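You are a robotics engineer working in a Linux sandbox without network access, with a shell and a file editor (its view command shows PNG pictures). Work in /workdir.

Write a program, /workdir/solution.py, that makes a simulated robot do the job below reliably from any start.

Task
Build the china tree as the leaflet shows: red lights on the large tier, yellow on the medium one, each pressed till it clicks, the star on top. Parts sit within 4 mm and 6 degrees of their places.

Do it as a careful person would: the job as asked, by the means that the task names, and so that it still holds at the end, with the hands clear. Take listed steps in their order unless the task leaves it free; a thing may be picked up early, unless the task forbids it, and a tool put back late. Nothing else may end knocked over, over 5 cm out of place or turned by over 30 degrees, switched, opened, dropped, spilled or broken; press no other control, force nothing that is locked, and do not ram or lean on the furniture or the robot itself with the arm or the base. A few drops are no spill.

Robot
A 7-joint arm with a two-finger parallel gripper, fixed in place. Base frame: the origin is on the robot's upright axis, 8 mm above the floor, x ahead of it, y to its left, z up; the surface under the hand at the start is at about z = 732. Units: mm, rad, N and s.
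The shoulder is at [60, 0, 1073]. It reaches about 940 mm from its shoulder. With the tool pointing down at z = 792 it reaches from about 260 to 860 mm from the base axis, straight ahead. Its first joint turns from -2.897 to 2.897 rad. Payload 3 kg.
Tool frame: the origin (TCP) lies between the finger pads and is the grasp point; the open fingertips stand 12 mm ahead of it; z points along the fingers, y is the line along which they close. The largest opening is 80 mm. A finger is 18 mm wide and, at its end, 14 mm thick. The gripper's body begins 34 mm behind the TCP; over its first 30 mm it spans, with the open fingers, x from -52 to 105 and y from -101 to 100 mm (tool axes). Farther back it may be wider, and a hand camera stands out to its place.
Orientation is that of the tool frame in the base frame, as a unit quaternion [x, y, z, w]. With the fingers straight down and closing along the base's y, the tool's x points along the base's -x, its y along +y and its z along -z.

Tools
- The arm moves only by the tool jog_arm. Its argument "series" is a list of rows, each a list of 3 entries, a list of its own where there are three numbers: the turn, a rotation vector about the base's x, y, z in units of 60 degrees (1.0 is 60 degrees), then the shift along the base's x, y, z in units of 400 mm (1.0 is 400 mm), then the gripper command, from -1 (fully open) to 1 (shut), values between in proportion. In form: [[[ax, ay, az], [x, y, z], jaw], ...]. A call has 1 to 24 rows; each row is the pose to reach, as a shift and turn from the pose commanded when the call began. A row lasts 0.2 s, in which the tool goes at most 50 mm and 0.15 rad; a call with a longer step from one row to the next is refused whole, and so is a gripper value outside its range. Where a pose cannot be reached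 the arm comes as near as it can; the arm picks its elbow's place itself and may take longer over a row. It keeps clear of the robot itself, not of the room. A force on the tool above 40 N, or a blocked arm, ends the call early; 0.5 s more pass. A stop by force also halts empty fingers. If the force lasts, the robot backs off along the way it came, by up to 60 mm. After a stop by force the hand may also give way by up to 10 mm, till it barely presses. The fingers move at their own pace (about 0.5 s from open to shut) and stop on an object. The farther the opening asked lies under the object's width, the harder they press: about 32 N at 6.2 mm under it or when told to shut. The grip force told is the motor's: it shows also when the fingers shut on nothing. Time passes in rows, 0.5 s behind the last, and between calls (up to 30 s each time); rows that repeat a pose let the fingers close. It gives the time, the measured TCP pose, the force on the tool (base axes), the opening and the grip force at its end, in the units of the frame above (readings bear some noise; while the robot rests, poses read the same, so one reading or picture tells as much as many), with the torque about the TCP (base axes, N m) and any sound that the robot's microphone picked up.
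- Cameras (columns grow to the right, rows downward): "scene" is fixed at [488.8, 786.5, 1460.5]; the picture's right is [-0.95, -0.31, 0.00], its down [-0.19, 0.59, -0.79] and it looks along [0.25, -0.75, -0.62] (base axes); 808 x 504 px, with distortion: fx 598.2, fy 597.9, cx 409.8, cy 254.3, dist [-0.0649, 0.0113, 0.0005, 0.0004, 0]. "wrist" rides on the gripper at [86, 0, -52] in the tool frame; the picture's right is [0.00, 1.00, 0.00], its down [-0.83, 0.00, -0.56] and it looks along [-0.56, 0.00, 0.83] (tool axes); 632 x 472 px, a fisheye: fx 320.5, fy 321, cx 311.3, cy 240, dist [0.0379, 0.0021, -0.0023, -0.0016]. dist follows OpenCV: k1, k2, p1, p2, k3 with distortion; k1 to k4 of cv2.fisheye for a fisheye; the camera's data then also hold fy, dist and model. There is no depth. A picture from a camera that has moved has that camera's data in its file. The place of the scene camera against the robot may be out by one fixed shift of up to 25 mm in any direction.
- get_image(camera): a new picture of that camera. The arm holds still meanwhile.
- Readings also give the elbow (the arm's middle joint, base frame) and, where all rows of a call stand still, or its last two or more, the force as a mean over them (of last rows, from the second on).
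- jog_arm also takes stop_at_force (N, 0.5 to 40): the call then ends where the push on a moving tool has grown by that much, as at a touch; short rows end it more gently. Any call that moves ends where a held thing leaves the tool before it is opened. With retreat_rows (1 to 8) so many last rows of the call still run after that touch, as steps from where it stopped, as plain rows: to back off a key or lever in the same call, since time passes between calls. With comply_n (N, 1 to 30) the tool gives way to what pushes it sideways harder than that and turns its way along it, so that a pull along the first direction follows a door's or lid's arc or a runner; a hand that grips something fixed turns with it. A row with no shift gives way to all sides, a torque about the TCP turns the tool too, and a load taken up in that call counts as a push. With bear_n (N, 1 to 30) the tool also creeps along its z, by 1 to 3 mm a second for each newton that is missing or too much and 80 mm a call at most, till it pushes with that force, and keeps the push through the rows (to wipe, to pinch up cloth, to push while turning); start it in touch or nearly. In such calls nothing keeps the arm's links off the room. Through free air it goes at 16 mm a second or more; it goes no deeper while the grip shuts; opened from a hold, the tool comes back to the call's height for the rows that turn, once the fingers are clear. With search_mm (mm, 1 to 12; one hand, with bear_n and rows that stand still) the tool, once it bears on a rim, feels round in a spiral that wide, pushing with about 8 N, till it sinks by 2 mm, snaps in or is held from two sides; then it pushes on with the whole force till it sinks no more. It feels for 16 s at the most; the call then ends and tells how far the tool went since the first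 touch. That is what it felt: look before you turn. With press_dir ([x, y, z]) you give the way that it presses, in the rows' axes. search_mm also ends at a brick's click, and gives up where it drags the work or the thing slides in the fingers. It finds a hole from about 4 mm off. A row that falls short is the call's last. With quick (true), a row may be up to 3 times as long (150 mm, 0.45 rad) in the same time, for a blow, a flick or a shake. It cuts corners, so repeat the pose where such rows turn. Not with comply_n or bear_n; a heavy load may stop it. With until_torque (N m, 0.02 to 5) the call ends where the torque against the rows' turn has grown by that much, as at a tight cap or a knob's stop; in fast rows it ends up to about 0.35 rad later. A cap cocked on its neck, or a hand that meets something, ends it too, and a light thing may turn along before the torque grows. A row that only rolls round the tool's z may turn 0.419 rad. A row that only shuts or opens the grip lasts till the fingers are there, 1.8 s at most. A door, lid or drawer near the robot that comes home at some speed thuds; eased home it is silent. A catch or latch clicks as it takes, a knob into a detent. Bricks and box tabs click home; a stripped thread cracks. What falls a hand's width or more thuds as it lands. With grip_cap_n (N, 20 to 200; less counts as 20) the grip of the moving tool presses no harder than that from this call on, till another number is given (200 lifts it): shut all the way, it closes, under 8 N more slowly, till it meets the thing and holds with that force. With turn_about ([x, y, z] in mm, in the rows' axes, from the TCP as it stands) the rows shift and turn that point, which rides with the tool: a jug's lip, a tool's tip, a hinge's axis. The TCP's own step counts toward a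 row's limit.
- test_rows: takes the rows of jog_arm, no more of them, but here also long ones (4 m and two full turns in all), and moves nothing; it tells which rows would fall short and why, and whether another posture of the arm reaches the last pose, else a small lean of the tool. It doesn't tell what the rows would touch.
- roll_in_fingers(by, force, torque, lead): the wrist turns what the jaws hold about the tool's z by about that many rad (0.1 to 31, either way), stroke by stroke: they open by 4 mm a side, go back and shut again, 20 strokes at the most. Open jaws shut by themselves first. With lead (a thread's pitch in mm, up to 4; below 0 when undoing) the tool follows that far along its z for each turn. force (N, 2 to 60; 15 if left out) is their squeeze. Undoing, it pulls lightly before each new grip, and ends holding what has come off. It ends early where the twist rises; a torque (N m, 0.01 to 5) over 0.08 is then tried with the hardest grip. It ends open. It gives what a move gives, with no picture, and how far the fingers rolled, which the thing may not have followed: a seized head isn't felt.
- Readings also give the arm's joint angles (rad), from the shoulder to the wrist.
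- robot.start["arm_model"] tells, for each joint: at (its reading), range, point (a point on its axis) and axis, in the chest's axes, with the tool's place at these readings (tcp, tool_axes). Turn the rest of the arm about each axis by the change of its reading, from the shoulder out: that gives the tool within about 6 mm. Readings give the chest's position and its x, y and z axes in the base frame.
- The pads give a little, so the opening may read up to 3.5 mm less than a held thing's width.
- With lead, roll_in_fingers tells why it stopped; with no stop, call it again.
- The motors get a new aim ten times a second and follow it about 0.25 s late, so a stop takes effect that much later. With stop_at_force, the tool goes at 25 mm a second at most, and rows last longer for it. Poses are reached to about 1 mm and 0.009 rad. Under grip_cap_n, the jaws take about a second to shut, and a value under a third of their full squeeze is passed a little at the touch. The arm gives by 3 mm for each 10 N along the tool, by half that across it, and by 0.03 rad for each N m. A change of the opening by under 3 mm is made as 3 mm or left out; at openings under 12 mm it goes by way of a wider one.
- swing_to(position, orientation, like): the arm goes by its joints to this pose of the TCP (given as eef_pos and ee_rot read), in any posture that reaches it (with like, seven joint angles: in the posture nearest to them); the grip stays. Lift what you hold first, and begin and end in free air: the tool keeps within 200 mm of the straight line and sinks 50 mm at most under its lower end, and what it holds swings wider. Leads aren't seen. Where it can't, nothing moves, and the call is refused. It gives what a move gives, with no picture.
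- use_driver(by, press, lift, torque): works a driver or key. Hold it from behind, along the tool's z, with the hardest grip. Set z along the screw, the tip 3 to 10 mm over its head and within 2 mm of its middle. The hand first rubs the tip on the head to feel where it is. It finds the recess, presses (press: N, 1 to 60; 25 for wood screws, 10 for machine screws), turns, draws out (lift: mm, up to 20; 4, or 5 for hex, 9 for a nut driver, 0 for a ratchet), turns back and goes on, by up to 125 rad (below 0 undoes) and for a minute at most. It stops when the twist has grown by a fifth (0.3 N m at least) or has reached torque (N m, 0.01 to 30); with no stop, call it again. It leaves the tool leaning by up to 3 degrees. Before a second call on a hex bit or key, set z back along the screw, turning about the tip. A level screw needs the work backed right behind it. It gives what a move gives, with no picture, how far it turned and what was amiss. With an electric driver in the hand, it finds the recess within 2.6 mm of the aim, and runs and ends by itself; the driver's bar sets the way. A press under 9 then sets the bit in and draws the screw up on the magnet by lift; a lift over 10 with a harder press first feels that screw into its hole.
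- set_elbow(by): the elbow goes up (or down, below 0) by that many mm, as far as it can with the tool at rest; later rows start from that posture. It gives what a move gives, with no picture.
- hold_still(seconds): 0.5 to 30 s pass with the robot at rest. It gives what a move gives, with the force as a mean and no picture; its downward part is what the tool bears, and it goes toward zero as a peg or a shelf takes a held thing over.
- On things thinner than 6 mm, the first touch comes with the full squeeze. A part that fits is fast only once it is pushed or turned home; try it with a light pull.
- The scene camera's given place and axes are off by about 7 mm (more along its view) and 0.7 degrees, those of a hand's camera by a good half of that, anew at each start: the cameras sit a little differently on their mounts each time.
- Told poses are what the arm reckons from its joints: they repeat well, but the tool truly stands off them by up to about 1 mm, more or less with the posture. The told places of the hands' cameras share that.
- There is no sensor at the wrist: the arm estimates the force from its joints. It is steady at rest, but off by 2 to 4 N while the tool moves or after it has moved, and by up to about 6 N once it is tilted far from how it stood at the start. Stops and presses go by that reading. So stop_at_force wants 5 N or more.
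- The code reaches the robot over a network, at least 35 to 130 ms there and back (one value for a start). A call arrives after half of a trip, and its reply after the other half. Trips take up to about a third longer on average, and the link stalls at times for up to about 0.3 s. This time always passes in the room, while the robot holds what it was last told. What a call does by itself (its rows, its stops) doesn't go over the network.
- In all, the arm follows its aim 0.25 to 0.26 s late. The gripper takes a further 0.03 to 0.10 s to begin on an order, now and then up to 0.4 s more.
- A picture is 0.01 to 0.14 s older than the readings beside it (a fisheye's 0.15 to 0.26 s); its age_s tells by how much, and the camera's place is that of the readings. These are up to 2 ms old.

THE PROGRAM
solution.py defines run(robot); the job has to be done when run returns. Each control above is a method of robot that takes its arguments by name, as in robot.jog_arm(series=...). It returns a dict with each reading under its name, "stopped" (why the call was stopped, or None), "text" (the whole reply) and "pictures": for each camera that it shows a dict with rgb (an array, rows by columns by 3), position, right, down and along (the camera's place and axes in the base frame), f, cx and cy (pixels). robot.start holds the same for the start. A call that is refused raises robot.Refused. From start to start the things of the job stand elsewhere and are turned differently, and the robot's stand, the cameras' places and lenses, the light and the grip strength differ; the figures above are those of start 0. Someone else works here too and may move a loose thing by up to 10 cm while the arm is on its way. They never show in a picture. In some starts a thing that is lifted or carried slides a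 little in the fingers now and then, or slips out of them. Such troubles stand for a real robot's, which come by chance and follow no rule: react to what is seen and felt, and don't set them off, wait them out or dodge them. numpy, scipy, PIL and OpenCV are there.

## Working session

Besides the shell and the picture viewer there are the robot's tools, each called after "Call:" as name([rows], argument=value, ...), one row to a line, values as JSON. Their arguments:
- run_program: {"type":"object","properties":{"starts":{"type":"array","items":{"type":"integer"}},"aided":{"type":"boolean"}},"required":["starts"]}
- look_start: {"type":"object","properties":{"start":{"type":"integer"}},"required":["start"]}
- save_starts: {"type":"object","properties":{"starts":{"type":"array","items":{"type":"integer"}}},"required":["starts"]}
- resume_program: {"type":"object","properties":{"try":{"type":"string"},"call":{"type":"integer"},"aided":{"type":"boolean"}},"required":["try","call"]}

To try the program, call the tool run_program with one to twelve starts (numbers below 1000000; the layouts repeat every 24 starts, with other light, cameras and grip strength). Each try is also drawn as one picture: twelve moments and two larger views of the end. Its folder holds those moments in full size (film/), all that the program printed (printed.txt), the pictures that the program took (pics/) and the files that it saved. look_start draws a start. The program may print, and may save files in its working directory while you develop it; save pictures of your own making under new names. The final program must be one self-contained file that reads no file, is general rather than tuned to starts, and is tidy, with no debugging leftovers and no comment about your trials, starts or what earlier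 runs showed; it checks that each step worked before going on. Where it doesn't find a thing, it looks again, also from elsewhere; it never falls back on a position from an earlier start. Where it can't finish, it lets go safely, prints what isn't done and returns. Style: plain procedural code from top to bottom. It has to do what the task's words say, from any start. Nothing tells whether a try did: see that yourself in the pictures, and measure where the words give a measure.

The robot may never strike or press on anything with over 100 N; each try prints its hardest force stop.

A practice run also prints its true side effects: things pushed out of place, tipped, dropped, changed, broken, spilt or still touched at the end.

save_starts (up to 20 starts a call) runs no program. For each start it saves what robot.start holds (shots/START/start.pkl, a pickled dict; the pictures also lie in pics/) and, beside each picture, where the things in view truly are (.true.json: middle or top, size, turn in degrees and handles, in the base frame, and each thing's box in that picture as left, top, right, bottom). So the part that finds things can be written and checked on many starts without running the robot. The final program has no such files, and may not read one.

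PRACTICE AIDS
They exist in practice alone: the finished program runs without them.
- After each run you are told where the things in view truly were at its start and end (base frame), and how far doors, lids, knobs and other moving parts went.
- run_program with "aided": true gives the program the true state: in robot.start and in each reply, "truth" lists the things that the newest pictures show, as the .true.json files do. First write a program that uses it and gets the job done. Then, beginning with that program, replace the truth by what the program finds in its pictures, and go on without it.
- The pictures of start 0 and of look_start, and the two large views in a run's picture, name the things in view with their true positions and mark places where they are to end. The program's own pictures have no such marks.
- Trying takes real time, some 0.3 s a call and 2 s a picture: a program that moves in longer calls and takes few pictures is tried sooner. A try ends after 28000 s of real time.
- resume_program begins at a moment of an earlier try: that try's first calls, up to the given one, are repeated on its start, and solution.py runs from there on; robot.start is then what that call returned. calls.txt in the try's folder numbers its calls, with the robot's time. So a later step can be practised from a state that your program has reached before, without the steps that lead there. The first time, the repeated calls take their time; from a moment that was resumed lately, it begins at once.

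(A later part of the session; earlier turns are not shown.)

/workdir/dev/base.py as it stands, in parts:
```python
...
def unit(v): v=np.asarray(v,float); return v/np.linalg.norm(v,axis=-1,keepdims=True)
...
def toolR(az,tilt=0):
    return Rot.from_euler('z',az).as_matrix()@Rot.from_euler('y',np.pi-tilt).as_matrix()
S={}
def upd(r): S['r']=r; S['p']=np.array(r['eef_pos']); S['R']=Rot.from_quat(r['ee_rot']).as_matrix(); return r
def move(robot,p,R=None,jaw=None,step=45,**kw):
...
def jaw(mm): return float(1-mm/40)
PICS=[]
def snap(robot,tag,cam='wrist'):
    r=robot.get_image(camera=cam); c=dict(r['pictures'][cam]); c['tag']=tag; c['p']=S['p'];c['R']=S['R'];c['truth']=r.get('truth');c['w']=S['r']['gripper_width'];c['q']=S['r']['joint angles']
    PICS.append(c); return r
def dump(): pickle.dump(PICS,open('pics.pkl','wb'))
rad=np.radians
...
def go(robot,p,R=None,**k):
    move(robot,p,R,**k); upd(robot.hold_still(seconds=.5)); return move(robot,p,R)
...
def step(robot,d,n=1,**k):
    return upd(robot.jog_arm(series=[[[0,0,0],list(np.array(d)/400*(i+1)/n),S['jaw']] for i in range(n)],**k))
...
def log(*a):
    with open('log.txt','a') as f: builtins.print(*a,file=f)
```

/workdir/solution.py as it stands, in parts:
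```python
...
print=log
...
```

View /workdir/v/s.png

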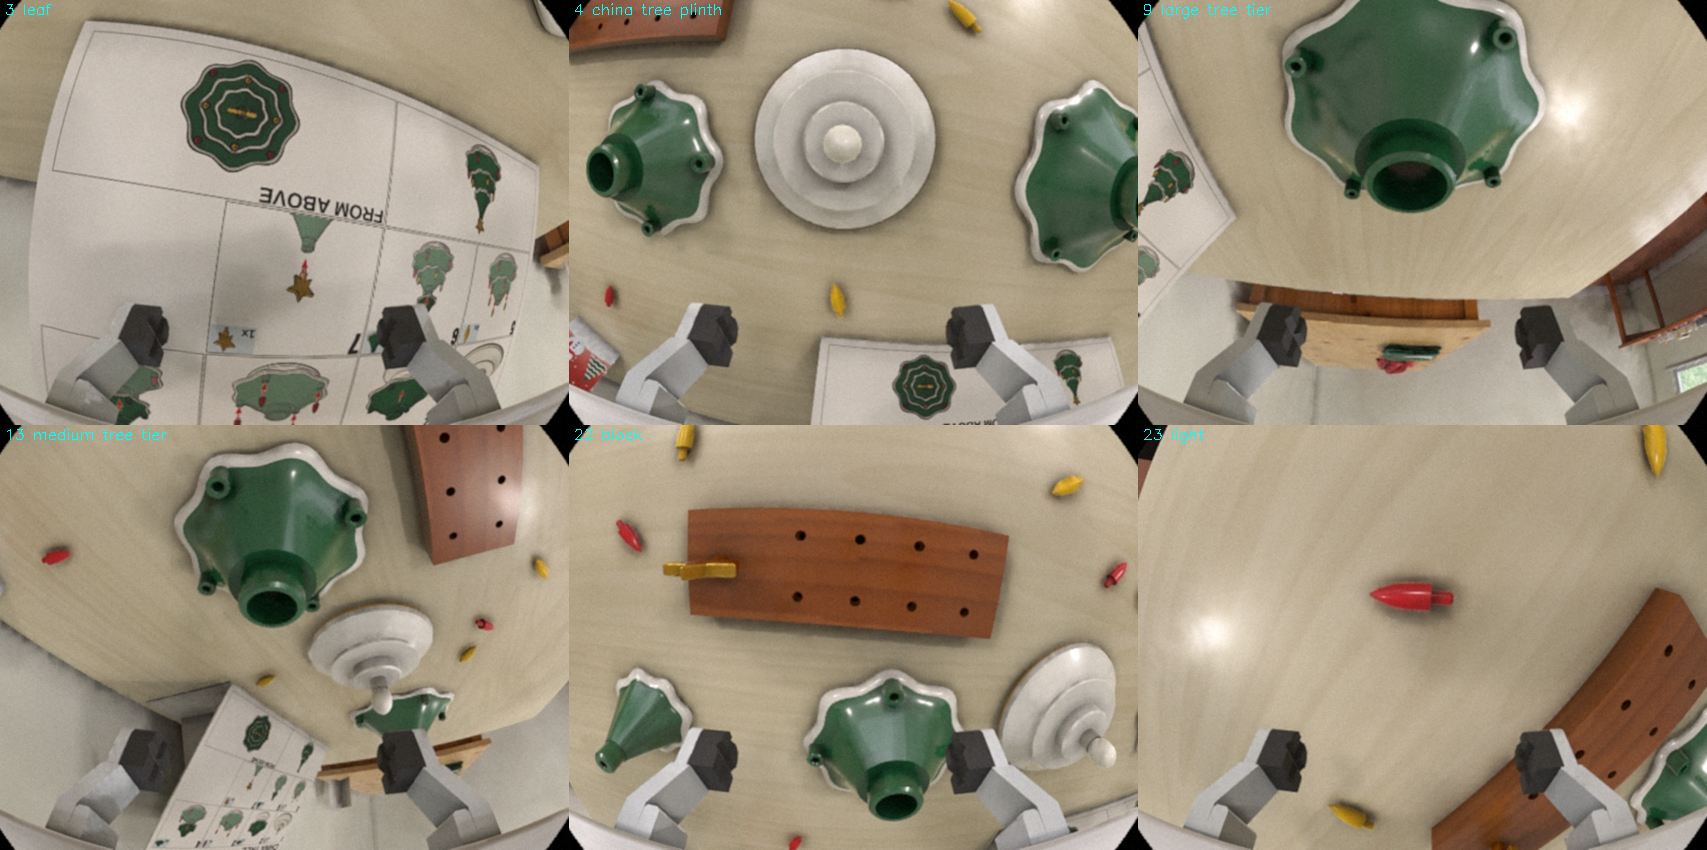

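View /workdir/v/lay.png

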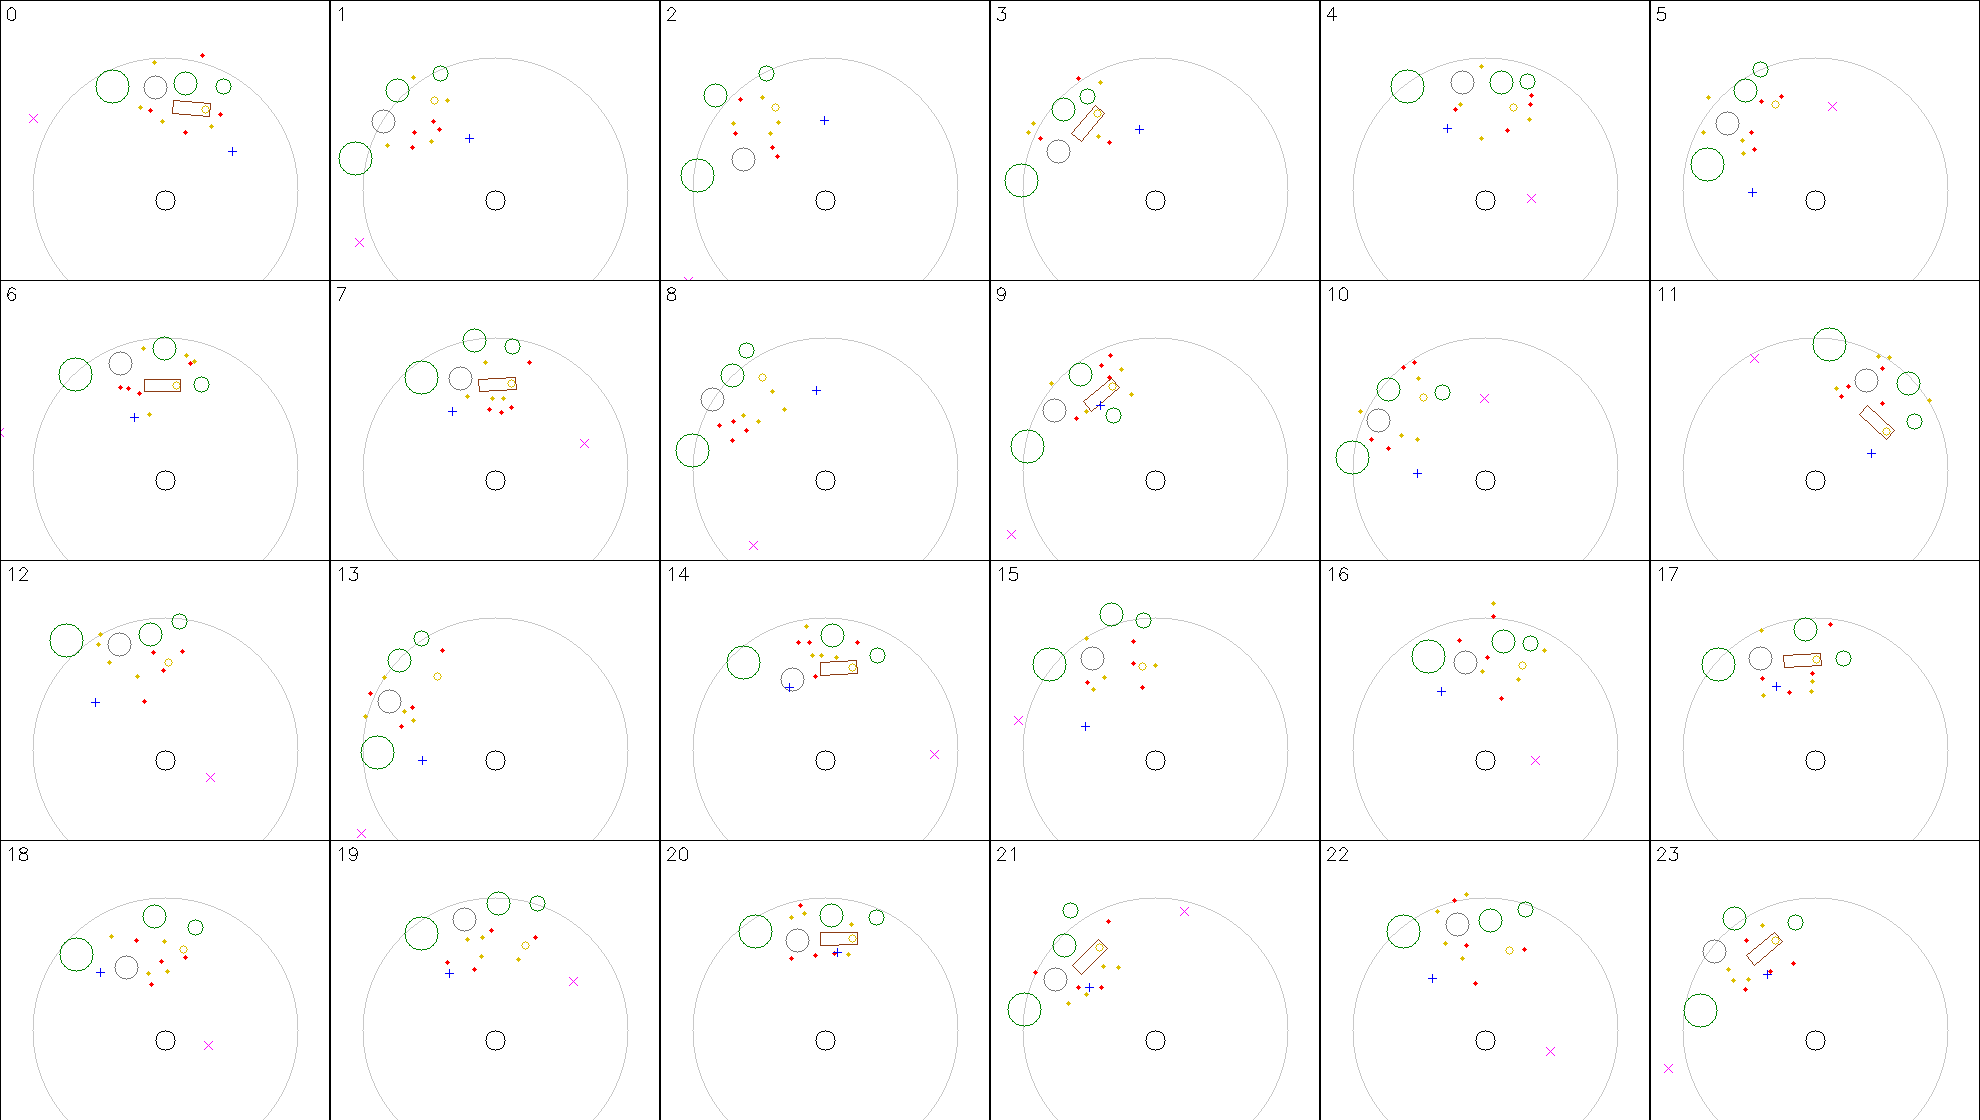

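```bash
cd /workdir; cat > dev/kin.py <<'EOF'
ARM={}
def learn_arm(start):
    m=start['arm_model']; A=np.array(start['chest axes'],float); o=np.array(start['chest position'],float)
    ARM.update(at=np.array(m['at']),lo=np.array(m['range'])[:,0],hi=np.array(m['range'])[:,1],point=np.array(m['point'])@A+o,axis=unit(np.array(m['axis'])@A),tcp=np.array(m['tcp'])@A+o,R=(np.array(m['tool_axes'])@A).T)
def forward(q):
    n=len(q); R=np.tile(np.eye(3),(n,1,1)); t=np.zeros((n,3)); pts=[];axs=[]
    for j in range(7):
        p=R@ARM['point'][j]+t; pts.append(p); axs.append(R@ARM['axis'][j])
        K=np.cross(np.eye(3),ARM['axis'][j]); a=(q[:,j]-ARM['at'][j])[:,None,None]
        R=R@(np.eye(3)+np.sin(a)*K+(1-np.cos(a))*(K@K)); t=p-R@ARM['point'][j]
    return R@ARM['tcp']+t,R@ARM['R'],np.stack(pts,1),np.stack(axs,1)
def inverse(P,R,q=None,margin=.12):
    P=np.atleast_2d(P); R=np.reshape(R,(-1,3,3)); n=len(P); lo,hi=ARM['lo']+margin,ARM['hi']-margin; lo[3]=.6
    if q is None:
        w=P-207*R[:,:,2]-ARM['point'][0]; a=np.arctan2(w[:,1],w[:,0])
        yaw=np.arctan2(-R[:,1,0]-R[:,0,1],R[:,1,1]-R[:,0,0]); mid=(lo[6]+hi[6])/2
        q=np.tile([0,.5,0,1.9,0,.7,0.],(n,1)); q[:,0]=a; q[:,6]=(a-yaw-mid+np.pi)%(2*np.pi)-np.pi+mid
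    q=np.clip(np.broadcast_to(q,(n,7)),lo,hi); W=np.tile([1,1,.05,1,1,1,1.],(n,1))
    for i in range(30):
        p,r,pts,axs=forward(q); e=np.c_[(P-p)/400,Rot.from_matrix(R@r.transpose(0,2,1)).as_rotvec()]
        J=np.concatenate([np.cross(axs,p[:,None]-pts)/400,axs],2)
        w=W*np.clip(np.minimum(q-lo,hi-q)/.15,.02,1); JW=J*w[:,:,None]
        d=(JW@np.linalg.solve(J.transpose(0,2,1)@JW+2e-4*np.eye(6),e[...,None]))[...,0]
        q=np.clip(q+d/np.maximum(1,abs(d).max(1,keepdims=True)/.4),lo,hi)
    return q,np.linalg.norm(e,axis=1)<.003
EOF
cat > /tmp/k.py <<'EOF'
exec(open('dev/base.py').read());exec(open('dev/kin.py').read())
s=pickle.load(open('shots/0/start.pkl','rb'));learn_arm(s)
P=pickle.load(open('runs/004_start0/pics.pkl','rb'))
p,R,_,_=forward(np.array([c['q'] for c in P]));print(abs(p-[c['p'] for c in P]).max(0))
t=time.time()
for tilt in (40,-50,0):
  print('tilt',tilt)
  for r in range(350,951,50):
    az=np.arange(-180,180,15)
    q,ok=inverse([[r,0,770]]*len(az),[toolR(rad(a),rad(tilt)) for a in az])
    print(r,''.join('#' if o and abs(k[2])<.5 else '+' if o else '.' for o,k in zip(ok,q)))
print(time.time()-t)
EOF
python /tmp/k.py
```

```text
[0.78 0.91 1.08]
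tilt 40
350 #####++........#########
400 #####+++......##########
450 ####++++..+...##########
500 ####+++++.+...##########
550 ####+++++.+...##########
600 ####+++++++...##########
650 ####+++++++...##########
700 ####++++++++.+##########
750 ....+++###.+#+#######...
800 .....+##############....
850 .......###########......
900 ........#########.......
950 ........................
tilt -50
350 ...###################..
400 ..#####################.
450 ..#####################.
500 ...####################.
550 ...####################.
600 ...####################.
650 ...####################.
700 ..+#######.....########.
750 ..+#####.........######.
800 .#+####...........#####+
850 ##+###.............####+
900 ##.##...............####
950 #......................#
tilt 0
350 ..###...................
400 ########################
450 ########################
500 ########################
550 ########################
600 ########################
650 ########################
700 ###+####################
750 ###+####################
800 ###+####################
850 ###.####################
900 ........................
950 ........................
0.41884851455688477
```

```bash
cd /workdir; cat dev/base.py dev/kin.py > solution.py; cat >> solution.py <<'EOF'
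def swing(robot,p,R):
    q,ok=inverse(p,R)
    try: upd(robot.swing_to(position=list(map(float,p)),orientation=list(Rot.from_matrix(R).as_quat()),like=list(q[0])))
    except robot.Refused as e: log('refused',e,ok); return False
    log('swing',ok,np.array(S['r']['joint angles'])-q[0],S['p']-p,S['r']['clock'],S['r']['stopped']); return True
def run(robot):
    learn_arm(robot.start); upd(robot.start); S['jaw']=jaw(12); step(robot,[0,0,0])
    c=robot.start['pictures']['scene']; a=np.array(c['along']); T=c['position']+a*480
    for tag,R in (('x',np.array([-a,c['right'],c['down']]).T),('y',np.array([c['right'],-a,c['down']]).T),('x2',np.array([a,c['right'],c['down']]).T),('z',np.array([-np.array(c['down']),c['right'],-a]).T)):
        R[:,1]=np.cross(R[:,2],R[:,0]); R=Rot.from_matrix(R).as_matrix()
        if swing(robot,T+R[:,2]*50,R): upd(robot.hold_still(seconds=.5)); snap(robot,tag,'scene')
    dump()
    z0=732.3
    def probe(tag,xy,R,top,low):
        move(robot,[*xy,z0+90],R); go(robot,[*xy,z0+top],R)
        r=step(robot,[0,0,low-top],8,stop_at_force=6); h=S['p'][2]-z0
        if r['stopped']:
            a=upd(robot.hold_still(seconds=.5)); step(robot,[0,0,-3],3); b=upd(robot.hold_still(seconds=.5))
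            F=np.array(b['wrist_force'])-a['wrist_force']; M=np.array(b['ft_torque'])-a['ft_torque']
            log(tag,'h',round(h,1),'F0',a['wrist_force'],'dF',F,'at',np.array([-M[1],M[0]])/F[2]*1000)
        else: log(tag,'free',h)
        move(robot,[*xy,z0+90],R)
    M=np.array([701,-122.]); xy=M-[62.4,0]
    swing(robot,[*xy,z0+200],toolR(0)); S['jaw']=jaw(18); step(robot,[0,0,0])
    for b in (5,10,15,20,25,30): probe(f'M beta {b}',xy,toolR(0,-rad(b)),62,37)
    S['jaw']=jaw(12); step(robot,[0,0,0])
    for az in (30,60,90): probe(f'M az {az}',xy,toolR(rad(az)),58,37)
    for az,b in ((30,15),(-30,15),(30,22)): probe(f'M az {az} b {b}',xy,toolR(rad(az),-rad(b)),62,37)
    move(robot,[*xy,z0+160],toolR(0))
    L=np.array([680,318.]); xy=L-[89.3,0]
    swing(robot,[*xy,z0+160],toolR(0))
    for b in (10,15,20,25,30): probe(f'L beta {b}',xy,toolR(0,-rad(b)),68,37)
    for az in (60,75,90): probe(f'L az {az}',xy,toolR(rad(az)),58,37)
EOF
```

```text
(no output)
```

Call:
run_program(starts=[0], aided=true)

```text
start 0: the program ran to its end; ended at 208 s after 178 calls; force stops 0; side effects: none; picture: runs/013_start0/film.png
truly, at the start (base frame, mm): china tree plinth middle [677.0, 57.0, 776.0], turned -90.0 degrees; large tree tier middle [680.0, 318.0, 771.0], turned 12.0 degrees; medium tree tier middle [701.0, -122.0, 769.0], turned -89.0 degrees; small tree tier middle [680.0, -352.0, 774.0], turned -41.0 degrees; tree star middle [542.0, -241.0, 773.0], turned -95.0 degrees; red tree light middle [512.0, -334.0, 738.0], turned 40.0 degrees; red tree light middle [868.0, -222.0, 738.0], turned 155.0 degrees; red tree light middle [406.0, -123.0, 738.0], turned -153.0 degrees; red tree light middle [537.0, 87.0, 738.0], turned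 133.0 degrees; yellow tree light middle [824.0, 62.0, 738.0], turned -166.0 degrees; yellow tree light middle [472.0, 16.0, 738.0], turned -60.0 degrees; yellow tree light middle [558.0, 146.0, 738.0], turned -128.0 degrees; yellow tree light middle [443.0, -277.0, 738.0], turned 172.0 degrees; drilled teak block middle [549.0, -159.0, 742.0], turned -95.0 degrees
truly, at the end (base frame, mm): china tree plinth middle [677.0, 57.0, 776.0], turned -90.0 degrees; large tree tier middle [682.0, 318.0, 771.0], turned 12.0 degrees; medium tree tier middle [706.0, -124.0, 769.0], turned -89.0 degrees; small tree tier middle [680.0, -352.0, 774.0], turned -41.0 degrees; tree star middle [542.0, -241.0, 773.0], turned -95.0 degrees; red tree light middle [512.0, -334.0, 738.0], turned 40.0 degrees; red tree light middle [868.0, -222.0, 738.0], turned 155.0 degrees; red tree light middle [537.0, 87.0, 738.0], turned 133.0 degrees; yellow tree light middle [824.0, 62.0, 738.0], turned -166.0 degrees; yellow tree light middle [558.0, 146.0, 738.0], turned -128.0 degrees; yellow tree light middle [443.0, -277.0, 738.0], turned 172.0 degrees; china tree leaflet middle [977.0, 254.0, 865.0], turned -93.0 degrees
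solution.py:125: RuntimeWarning: divide by zero encountered in divide
  log(tag,'h',round(h,1),'F0',a['wrist_force'],'dF',F,'at',np.array([-M[1],M[0]])/F[2]*1000)
solution.py:125: RuntimeWarning: invalid value encountered in divide
  log(tag,'h',round(h,1),'F0',a['wrist_force'],'dF',F,'at',np.array([-M[1],M[0]])/F[2]*1000)
```

```bash
cd /workdir; cat runs/013_start0/log.txt; python -c "
import pickle,cv2,numpy as np
P=pickle.load(open('runs/013_start0/pics.pkl','rb'))
cv2.imwrite('v/s.png',np.hstack([cv2.resize(c['rgb'][60:420,230:590,::-1],None,fx=1.5,fy=1.5,interpolation=cv2.INTER_CUBIC) for c in P]))
"
```

```text
swing [ True] [-0.02  0.    0.02  0.   -0.01 -0.    0.01] [-0.31  0.72  0.16] 5.8 None
swing [ True] [-0.01  0.    0.01 -0.   -0.    0.    0.  ] [-0.01 -0.19  0.26] 9.9 None
swing [ True] [-0.03  0.    0.04 -0.   -0.02 -0.01  0.01] [ 0.59 -0.38 -0.44] 13.9 None
refused it found no way there; nothing moved [ True]
swing [ True] [-0. -0.  0.  0. -0. -0.  0.] [-0.3 -0.4  0.1] 17.9 None
M beta 5 free 36.700000000000045
M beta 10 free 38.40000000000009
M beta 15 h 43.7 F0 [-2.1, 0.4, 4.2] dF [0.4 0.4 1.1] at [18.18 36.36]
M beta 20 h 49.0 F0 [-1.5, -0.8, 0.9] dF [-3.1  0.5  6.1] at [67.21 11.48]
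M beta 25 h 54.9 F0 [0.2, -0.8, 1.3] dF [-0.8  0.9  5.6] at [64.29 16.07]
M beta 30 h 60.5 F0 [0.2, 0.0, 0.3] dF [-2.4  0.8  6.4] at [ 62.5 -12.5]
M az 30 free 36.80000000000007
M az 60 h 45.6 F0 [-1.2, 0.0, 1.6] dF [-1.   0.9  3.9] at [ 33.33 -43.59]
M az 90 h 42.1 F0 [-1.3, 1.2, 0.7] dF [-3.   0.4  6.2] at [12.9  -1.61]
M az 30 b 15 h 41.8 F0 [-1.2, -0.5, 0.3] dF [0.3 1.3 3.9] at [ 56.41 -33.33]
M az -30 b 15 h 43.5 F0 [0.2, 0.5, -0.5] dF [-0.6 -0.6  5.7] at [ 68.42 -15.79]
M az 30 b 22 h 46.0 F0 [-0.8, -1.6, 0.0] dF [-0.7 -0.1  0. ] at [inf nan]
swing [ True] [-0.01 -0.    0.01  0.   -0.01 -0.    0.  ] [-0.5  0.4  0. ] 138.3 None
L beta 10 free 36.90000000000009
L beta 15 free 37.30000000000007
L beta 20 h 51.3 F0 [-1.5, 0.2, 1.4] dF [ 0.1  0.1 -1.2] at [141.67  -0.  ]
L beta 25 h 59.0 F0 [0.0, -1.0, 0.7] dF [-0.4 -0.1  5.3] at [73.58 -9.43]
L beta 30 h 64.5 F0 [0.4, -0.2, 1.2] dF [-0.4 -0.4  4.1] at [68.29 -9.76]
L az 60 free 36.40000000000009
L az 75 h 43.1 F0 [-1.0, -0.4, 1.9] dF [ 1.3 -0.1  4. ] at [55.  -7.5]
L az 90 h 43.5 F0 [-0.4, 0.7, 0.6] dF [-2.2 -0.4  4.9] at [51.02 20.41]
```

View /workdir/v/s.png

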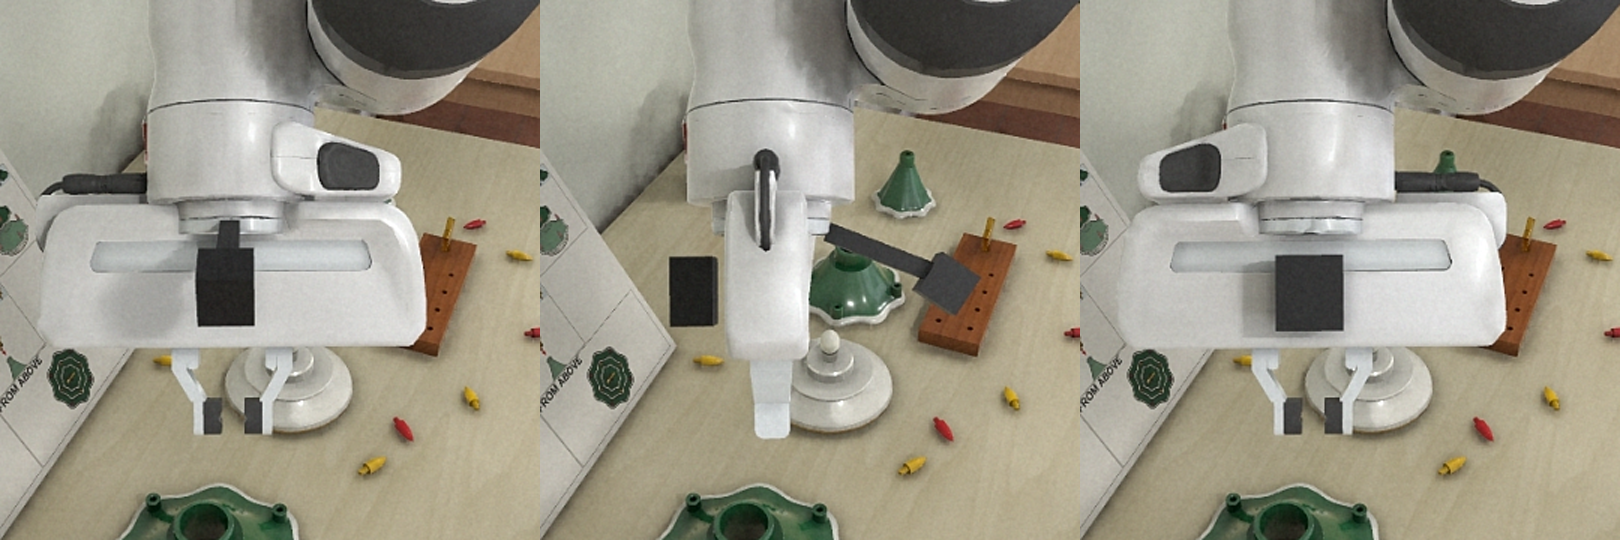

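```bash
cd /workdir; cat dev/base.py dev/kin.py > solution.py; cat >> solution.py <<'EOF'
def swing(robot,p,R):
    q,ok=inverse(p,R)
    upd(robot.swing_to(position=list(map(float,p)),orientation=list(Rot.from_matrix(R).as_quat()),like=list(q[0])))
def run(robot):
    learn_arm(robot.start); upd(robot.start); S['jaw']=jaw(12); step(robot,[0,0,0])
    rng=np.random.default_rng(0)
    for c,R in ((np.array([620,50,900.]),toolR(0,-.25)),(np.array([520,-150,880.]),toolR(1.1,.7))):
        t=time.time(); swing(robot,c,R); log('swing',S['p']-c,S['r']['clock'],time.time()-t,Rot.from_matrix(S['R']@R.T).as_rotvec()*1000)
        def st(d,n=1,**k):
            t=time.time();c[:]+=d; step(robot,d,n,**k); e=S['p']-c; t=time.time()-t; upd(robot.hold_still(seconds=.5)); log(np.array(d),e,S['p']-c,Rot.from_matrix(S['R']@R.T).as_rotvec().round(3)*1000,S['r']['wrist_force'],round(t,2))
        for i in range(8): st([.25,0,0])
        for i in range(6): st([-.25,0,0])
        for i in range(4):
            st([0,0,8.]); st([*rng.normal(0,.7,2),-2]); st([0,0,-6],3,stop_at_force=6)
        for i in range(3):
            st([0,0,-1.]); 
        for i in range(3):
            st([3,3,3.]); st([-3,-3,-3.],6); st([0,0,-3.],6)
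        log(S['r']['joint angles'])
EOF
```

```text
(no output)
```

Call:
run_program(starts=[0], aided=true)

```text
start 0: the program ran to its end; ended at 165 s after 155 calls; force stops 0; side effects: none; picture: runs/014_start0/film.png
truly, at the start (base frame, mm): china tree plinth middle [677.0, 57.0, 776.0], turned -90.0 degrees; large tree tier middle [680.0, 318.0, 771.0], turned 12.0 degrees; medium tree tier middle [701.0, -122.0, 769.0], turned -89.0 degrees; small tree tier middle [680.0, -352.0, 774.0], turned -41.0 degrees; tree star middle [542.0, -241.0, 773.0], turned -95.0 degrees; red tree light middle [512.0, -334.0, 738.0], turned 40.0 degrees; red tree light middle [868.0, -222.0, 738.0], turned 155.0 degrees; red tree light middle [406.0, -123.0, 738.0], turned -153.0 degrees; red tree light middle [537.0, 87.0, 738.0], turned 133.0 degrees; yellow tree light middle [824.0, 62.0, 738.0], turned -166.0 degrees; yellow tree light middle [472.0, 16.0, 738.0], turned -60.0 degrees; yellow tree light middle [558.0, 146.0, 738.0], turned -128.0 degrees; yellow tree light middle [443.0, -277.0, 738.0], turned 172.0 degrees; drilled teak block middle [549.0, -159.0, 742.0], turned -95.0 degrees
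truly, at the end (base frame, mm): china tree plinth middle [677.0, 57.0, 776.0], turned -90.0 degrees; large tree tier middle [680.0, 318.0, 771.0], turned 12.0 degrees; medium tree tier middle [701.0, -122.0, 769.0], turned -89.0 degrees; small tree tier middle [680.0, -352.0, 774.0], turned -41.0 degrees; tree star middle [542.0, -241.0, 773.0], turned -95.0 degrees; red tree light middle [868.0, -222.0, 738.0], turned 155.0 degrees; red tree light middle [406.0, -123.0, 738.0], turned -153.0 degrees; red tree light middle [537.0, 87.0, 738.0], turned 133.0 degrees; yellow tree light middle [824.0, 62.0, 738.0], turned -166.0 degrees; yellow tree light middle [472.0, 16.0, 738.0], turned -60.0 degrees; yellow tree light middle [558.0, 146.0, 738.0], turned -128.0 degrees; yellow tree light middle [443.0, -277.0, 738.0], turned 172.0 degrees; drilled teak block middle [549.0, -159.0, 742.0], turned -95.0 degrees
```

```bash
cd /workdir; cat runs/014_start0/log.txt
```

```text
swing [0.2 0.5 0.1] 4.3 0.8880960941314697 [-0.25  0.69 -1.98]
[0.25 0.   0.  ] [-0.05  0.5   0.2 ] [-0.05  0.4   0.2 ] [ 2. -1. -2.] [-0.6, -0.4, 0.6] 0.26
[0.25 0.   0.  ] [-0.3  0.4  0.2] [-0.3  0.4  0.2] [ 2. -1. -2.] [-0.7, -0.3, 0.6] 0.26
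[0.25 0.   0.  ] [-0.55  0.4   0.2 ] [-0.55  0.4   0.1 ] [ 2. -1. -2.] [-0.6, -0.4, 0.7] 0.25
[0.25 0.   0.  ] [-0.8  0.4  0.1] [-0.8  0.4  0.2] [ 2. -1. -2.] [-0.7, -0.4, 0.6] 0.25
[0.25 0.   0.  ] [ 0.25 -0.3   0.  ] [ 0.25 -0.2   0.2 ] [ 2. -1. -2.] [-0.3, -0.3, 0.6] 0.25
[0.25 0.   0.  ] [ 0.  -0.2  0.2] [ 0.  -0.2  0.1] [ 2. -1. -2.] [-0.4, -0.3, 0.5] 0.26
[0.25 0.   0.  ] [-0.25 -0.2   0.2 ] [-0.25 -0.2   0.2 ] [ 2. -1. -2.] [-0.2, -0.3, 0.5] 0.26
[0.25 0.   0.  ] [-0.5 -0.2  0.2] [-0.5 -0.2  0.2] [ 2. -1. -2.] [-0.2, -0.5, 0.7] 0.26
[-0.25  0.    0.  ] [-0.25 -0.2   0.2 ] [-0.25 -0.2   0.2 ] [ 2. -1. -2.] [-0.4, -0.4, 0.5] 0.26
[-0.25  0.    0.  ] [ 0.  -0.2  0.2] [ 0.  -0.2  0.2] [ 2. -1. -2.] [-0.3, -0.3, 0.8] 0.26
[-0.25  0.    0.  ] [ 0.15 -0.2   0.2 ] [ 0.25 -0.2   0.2 ] [ 2. -1. -2.] [-0.4, -0.3, 0.6] 0.26
[-0.25  0.    0.  ] [ 0.5 -0.2  0.2] [ 0.5 -0.2  0.2] [ 2. -1. -2.] [-0.3, -0.4, 0.8] 0.26
[-0.25  0.    0.  ] [-0.25  0.    0.3 ] [-0.35 -0.1   0.2 ] [ 2. -1. -2.] [0.4, -0.7, 0.5] 0.26
[-0.25  0.    0.  ] [-0.1 -0.1  0.2] [-0.1 -0.1  0.2] [ 2. -1. -2.] [0.3, -0.6, 0.6] 0.25
[0. 0. 8.] [-0.1 -0.1 -0.3] [-0.1 -0.1 -0.3] [ 2. -1. -2.] [-0.8, -0.1, 0.8] 0.26
[ 0.09 -0.09 -2.  ] [-0.49 -0.11 -0.3 ] [-0.39 -0.11 -0.2 ] [ 2. -1. -2.] [-0.9, -0.1, 0.5] 0.26
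[ 0  0 -6] [ 0.01 -0.21  0.1 ] [ 0.01 -0.21  0.4 ] [ 2. -1. -2.] [-0.7, 0.9, 1.0] 0.37
[0. 0. 8.] [-0.49  0.09  0.4 ] [-0.49  0.09  0.3 ] [ 2. -1. -2.] [-0.6, 1.0, 0.9] 0.26
[ 0.45  0.07 -2.  ] [-0.34 -0.08 -0.2 ] [-0.34 -0.08  0.  ] [ 2. -1. -2.] [-0.7, 0.9, 1.0] 0.43
[ 0  0 -6] [-0.64  0.02  0.1 ] [-0.64  0.02  0.2 ] [ 2. -1. -2.] [-0.8, 0.5, 0.7] 0.36
[0. 0. 8.] [-0.64  0.12 -0.5 ] [-0.44  0.12 -0.1 ] [ 2. -1. -2.] [-0.4, -0.2, 0.8] 0.24
[-0.37  0.25 -2.  ] [-0.36 -0.23 -0.1 ] [-0.26 -0.23  0.  ] [ 2. -1. -2.] [-0.8, -0.1, 0.7] 0.41
[ 0  0 -6] [-0.06 -0.23 -0.3 ] [ 0.04 -0.23 -0.1 ] [ 2. -1. -2.] [-1.4, 0.0, 0.5] 0.33
[0. 0. 8.] [-0.36 -0.23 -0.2 ] [-0.36 -0.23 -0.2 ] [ 2. -1. -2.] [-0.5, 0.2, -0.5] 0.24
[ 0.91  0.66 -2.  ] [-0.37  0.    0.  ] [-0.27 -0.4   0.2 ] [ 2. -1. -2.] [-0.7, -0.1, 0.6] 0.42
[ 0  0 -6] [-0.07 -0.2   0.1 ] [ 0.03 -0.2   0.3 ] [ 2. -1. -2.] [-0.3, 0.1, 0.9] 0.34
[ 0.  0. -1.] [-0.17 -0.2   0.2 ] [-0.17 -0.2   0.4 ] [ 2. -1. -2.] [0.1, 0.0, 0.6] 0.23
[ 0.  0. -1.] [-0.17 -0.1   0.2 ] [-0.17 -0.1   0.3 ] [ 2. -1. -2.] [0.3, 0.1, 0.4] 0.4
[ 0.  0. -1.] [-0.17  0.    0.1 ] [-0.17  0.    0.3 ] [ 2. -1. -2.] [0.6, 0.0, 0.7] 0.23
[3. 3. 3.] [-0.47  0.2  -0.2 ] [-0.37  0.1   0.  ] [ 2. -1. -2.] [0.0, 0.0, 0.9] 0.29
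[-3. -3. -3.] [-0.07  0.   -0.4 ] [-0.07  0.1  -0.3 ] [ 2. -1. -2.] [0.6, 0.6, 0.9] 0.73
[ 0.  0. -3.] [-0.07  0.1  -0.7 ] [-0.07  0.1  -0.5 ] [ 2. -1. -2.] [0.5, 0.2, 0.4] 0.54
[3. 3. 3.] [-0.37  0.    0.2 ] [-0.27 -0.1   0.3 ] [ 2. -1. -2.] [0.2, 0.1, 0.5] 0.46
[-3. -3. -3.] [ 0.13 -0.2  -0.1 ] [ 0.13 -0.1  -0.1 ] [ 2. -1. -2.] [0.2, -0.5, 0.4] 0.54
[ 0.  0. -3.] [-0.17 -0.1  -0.3 ] [-0.07 -0.1  -0.2 ] [ 2. -1. -2.] [-0.5, -0.5, 0.7] 0.5
[3. 3. 3.] [-0.57  0.3   0.1 ] [-0.57  0.2   0.1 ] [ 2. -1. -2.] [0.0, -1.0, -0.6] 0.26
[-3. -3. -3.] [-0.07  0.   -0.2 ] [-0.07  0.   -0.2 ] [ 2. -1. -2.] [-0.2, 0.6, -1.6] 0.52
[ 0.  0. -3.] [-0.07  0.1  -0.2 ] [-0.07  0.1  -0.1 ] [ 2. -1. -2.] [-0.2, 0.0, -1.0] 0.76
[0.07, 0.415, 0.016, 1.957, 0.019, 1.019, 0.073]
swing [-0.2  0.   0.1] 86.6 1.204383134841919 [ 0.01 -2.15  2.05]
[0.25 0.   0.  ] [-0.35  0.1   0.  ] [-0.35  0.1   0.1 ] [ 0. -2.  2.] [-1.5, 0.8, 0.8] 0.47
[0.25 0.   0.  ] [-0.6  0.1  0. ] [-0.6  0.1  0. ] [ 0. -2.  2.] [-1.4, 0.7, 0.8] 0.26
[0.25 0.   0.  ] [-0.85  0.1   0.  ] [-0.85  0.1   0.  ] [ 0. -2.  2.] [-1.4, 0.6, 0.9] 0.25
[0.25 0.   0.  ] [-0.1  0.6  0. ] [-0.1  0.5  0.1] [ 0. -2.  2.] [-1.2, 0.4, 1.2] 0.48
[0.25 0.   0.  ] [-0.35  0.5   0.1 ] [-0.35  0.5   0.  ] [ 0. -2.  2.] [-1.2, 0.4, 1.3] 0.25
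[0.25 0.   0.  ] [-0.6  0.5  0. ] [-0.6  0.5  0. ] [ 0. -2.  2.] [-1.2, 0.4, 1.3] 0.25
[0.25 0.   0.  ] [-0.65 -0.5   0.1 ] [-0.65 -0.5   0.2 ] [ 0. -2.  2.] [-1.2, 0.5, 1.3] 0.48
[0.25 0.   0.  ] [-0.9 -0.5  0.1] [-0.9 -0.5  0.1] [ 0. -2.  2.] [-1.2, 0.5, 1.3] 0.25
[-0.25  0.    0.  ] [-0.65 -0.5   0.1 ] [-0.65 -0.5   0.1 ] [ 0. -2.  2.] [-1.1, 0.5, 1.2] 0.25
[-0.25  0.    0.  ] [-0.4 -0.5  0.1] [-0.4 -0.5  0.1] [ 0. -2.  2.] [-1.2, 0.5, 1.3] 0.48
[-0.25  0.    0.  ] [-0.15 -0.5   0.1 ] [-0.15 -0.5   0.1 ] [ 0. -2.  2.] [-1.2, 0.6, 1.2] 0.26
[-0.25  0.    0.  ] [ 0.1 -0.5  0.1] [ 0.1 -0.5  0.1] [ 0. -2.  2.] [-1.2, 0.6, 1.3] 0.25
[-0.25  0.    0.  ] [ 0.35 -0.5   0.1 ] [ 0.35 -0.5   0.1 ] [ 0. -2.  2.] [-1.1, 0.6, 1.3] 0.48
[-0.25  0.    0.  ] [-0.1  0.  -0.1] [-0.1 -0.1 -0.1] [ 0. -2.  2.] [-0.7, 1.1, 0.6] 0.25
[0. 0. 8.] [-0.2  0.1 -0.1] [-0.2  0.1 -0.1] [ 0. -2.  2.] [-0.8, 0.0, 0.6] 0.26
[-0.49 -0.89 -2.  ] [-0.21 -0.31 -0.2 ] [-0.21 -0.21 -0.2 ] [ 0. -2.  2.] [-1.0, 0.8, 1.3] 0.48
[ 0  0 -6] [-0.41 -0.21  0.3 ] [-0.31 -0.21  0.5 ] [ 0. -2.  2.] [-1.3, 1.0, 1.0] 0.37
[0. 0. 8.] [-0.51 -0.11 -0.6 ] [-0.31 -0.11 -0.5 ] [ 0. -2.  2.] [-1.7, 0.0, 0.2] 0.26
[-0.44  0.03 -2.  ] [-0.07 -0.24  0.2 ] [-0.07 -0.24  0.3 ] [ 0. -2.  2.] [-1.5, -0.3, 0.3] 0.25
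[ 0  0 -6] [ 0.13 -0.14 -0.4 ] [ 0.13 -0.24 -0.2 ] [ 0. -2.  2.] [-0.7, -0.6, 0.5] 0.37
[0. 0. 8.] [-0.17 -0.04 -0.1 ] [-0.17 -0.04 -0.1 ] [ 0. -2.  2.] [-1.3, -0.4, 0.4] 0.26
[-1.63 -0.15 -2.  ] [ 0.16 -0.39  0.6 ] [ 0.16 -0.39  0.5 ] [ 0. -2.  2.] [-1.8, -0.6, 1.0] 0.25
[ 0  0 -6] [ 0.26 -0.39  0.1 ] [ 0.16 -0.29  0.1 ] [ 0. -2.  2.] [-1.0, -0.8, 0.2] 0.58
[0. 0. 8.] [ 0.16 -0.19 -0.8 ] [ 0.26 -0.19 -0.8 ] [ 0. -2.  2.] [-0.6, 0.6, -0.5] 0.25
[-0.87 -0.51 -2.  ] [-0.07 -0.08  0.1 ] [-0.17 -0.08  0.  ] [ 0. -2.  2.] [-0.7, 0.6, 0.7] 0.26
[ 0  0 -6] [-0.27  0.02 -0.2 ] [-0.37 -0.08 -0.1 ] [ 0. -2.  2.] [-0.6, -0.1, 0.5] 0.36
[ 0.  0. -1.] [-0.37 -0.18 -0.4 ] [-0.27 -0.28 -0.3 ] [ 0. -2.  2.] [-1.3, 0.2, -0.1] 0.25
[ 0.  0. -1.] [-0.27  0.02 -0.2 ] [-0.17  0.02  0.  ] [ 0. -2.  2.] [-1.8, -0.7, 0.2] 0.26
[ 0.  0. -1.] [-0.27 -0.18 -0.5 ] [-0.17 -0.18 -0.3 ] [ 0. -2.  2.] [-2.0, -0.4, 1.1] 0.25
[3. 3. 3.] [ 0.03 -0.48 -0.2 ] [ 0.03 -0.48 -0.2 ] [ 0. -2.  2.] [-1.2, 0.4, 0.8] 0.26
[-3. -3. -3.] [ 0.03 -0.28  0.2 ] [ 0.13 -0.18  0.3 ] [ 0. -2.  2.] [-1.0, 0.1, 0.9] 0.53
[ 0.  0. -3.] [0.03 0.02 0.1 ] [0.03 0.02 0.1 ] [ 0. -2.  2.] [-1.0, 1.7, 0.6] 0.52
[3. 3. 3.] [-0.07 -0.08  0.3 ] [-0.07 -0.08  0.2 ] [ 0. -2.  2.] [-1.5, 0.4, 0.4] 0.27
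[-3. -3. -3.] [0.53 0.12 0.1 ] [0.53 0.12 0.1 ] [ 0. -2.  2.] [-1.1, 0.0, 0.8] 0.52
[ 0.  0. -3.] [0.43 0.22 0.2 ] [0.43 0.22 0.3 ] [ 0. -2.  2.] [-1.8, 0.2, 0.8] 0.51
[3. 3. 3.] [-0.17 -0.18 -0.2 ] [-0.17 -0.18 -0.2 ] [ 0. -2.  2.] [-0.6, 0.7, 0.2] 0.26
[-3. -3. -3.] [-0.17  0.32 -0.1 ] [-0.17  0.42  0.  ] [ 0. -2.  2.] [-0.9, 0.8, 0.7] 0.74
[ 0.  0. -3.] [0.03 0.02 0.1 ] [0.13 0.02 0.2 ] [ 0. -2.  2.] [-0.8, 1.0, 1.0] 0.51
[-0.525, 0.239, 0.03, 2.381, 1.014, 0.853, -2.419]
```

```bash
cd /workdir; cat dev/base.py dev/kin.py > solution.py; cat >> solution.py <<'EOF'
def swing(robot,p,R):
    q,ok=inverse(p,R)
    if not ok[0]: log('no ik',p); return False
    try: upd(robot.swing_to(position=list(map(float,p)),orientation=list(Rot.from_matrix(R).as_quat()),like=list(q[0])))
    except robot.Refused as e: log('refused',e,p); return False
    upd(robot.hold_still(seconds=.5)); return True
def run(robot):
    learn_arm(robot.start); upd(robot.start); S['jaw']=-1
    T=robot.start['truth']; sh=ARM['point'][0]; z0=740
    a=np.mean([np.arctan2(t['centre'][1],t['centre'][0]-60) for t in T if 'large' in t['name'] or 'small' in t['name']])
    move(robot,[*S['p'][:2],z0+330])
    for r,d in ((500,-32),(500,0),(500,32),(740,36),(740,12),(740,-12),(740,-36)):
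        b=a+rad(d); R=toolR(b+np.pi,-.55); p=np.array([60+r*np.cos(b),r*np.sin(b),z0+330])
        if swing(robot,p,R): snap(robot,'survey')
    T={tuple(t['centre']):t for c in PICS for t in c['truth']}.values()
    st=[t for t in T if 'star' in t['name']][0]; y=rad(st['yaw']); z0=st['centre'][2]-41
    c=np.array(st['centre'])-108*np.array([np.cos(y),np.sin(y),0]); b=np.arctan2(c[1],c[0]-60)
    swing(robot,[*c[:2],z0+250],toolR(b+2.7))
    for d in (2.7,.8,-1.1):
        if swing(robot,[*c[:2],z0+100],toolR(b+d)): snap(robot,'block')
    move(robot,[*c[:2],z0+150])
    for t in T:
        if 'tier' in t['name'] or 'plinth' in t['name']:
            c=t['centre']; b=np.arctan2(c[1],c[0]-60); r=np.hypot(c[1],c[0]-60)
            if swing(robot,[*c[:2],z0+150],toolR(b+np.pi,-np.arcsin(max(0,r-745)/207))): snap(robot,t['name'])
    dump()
EOF
```

```text
(no output)
```

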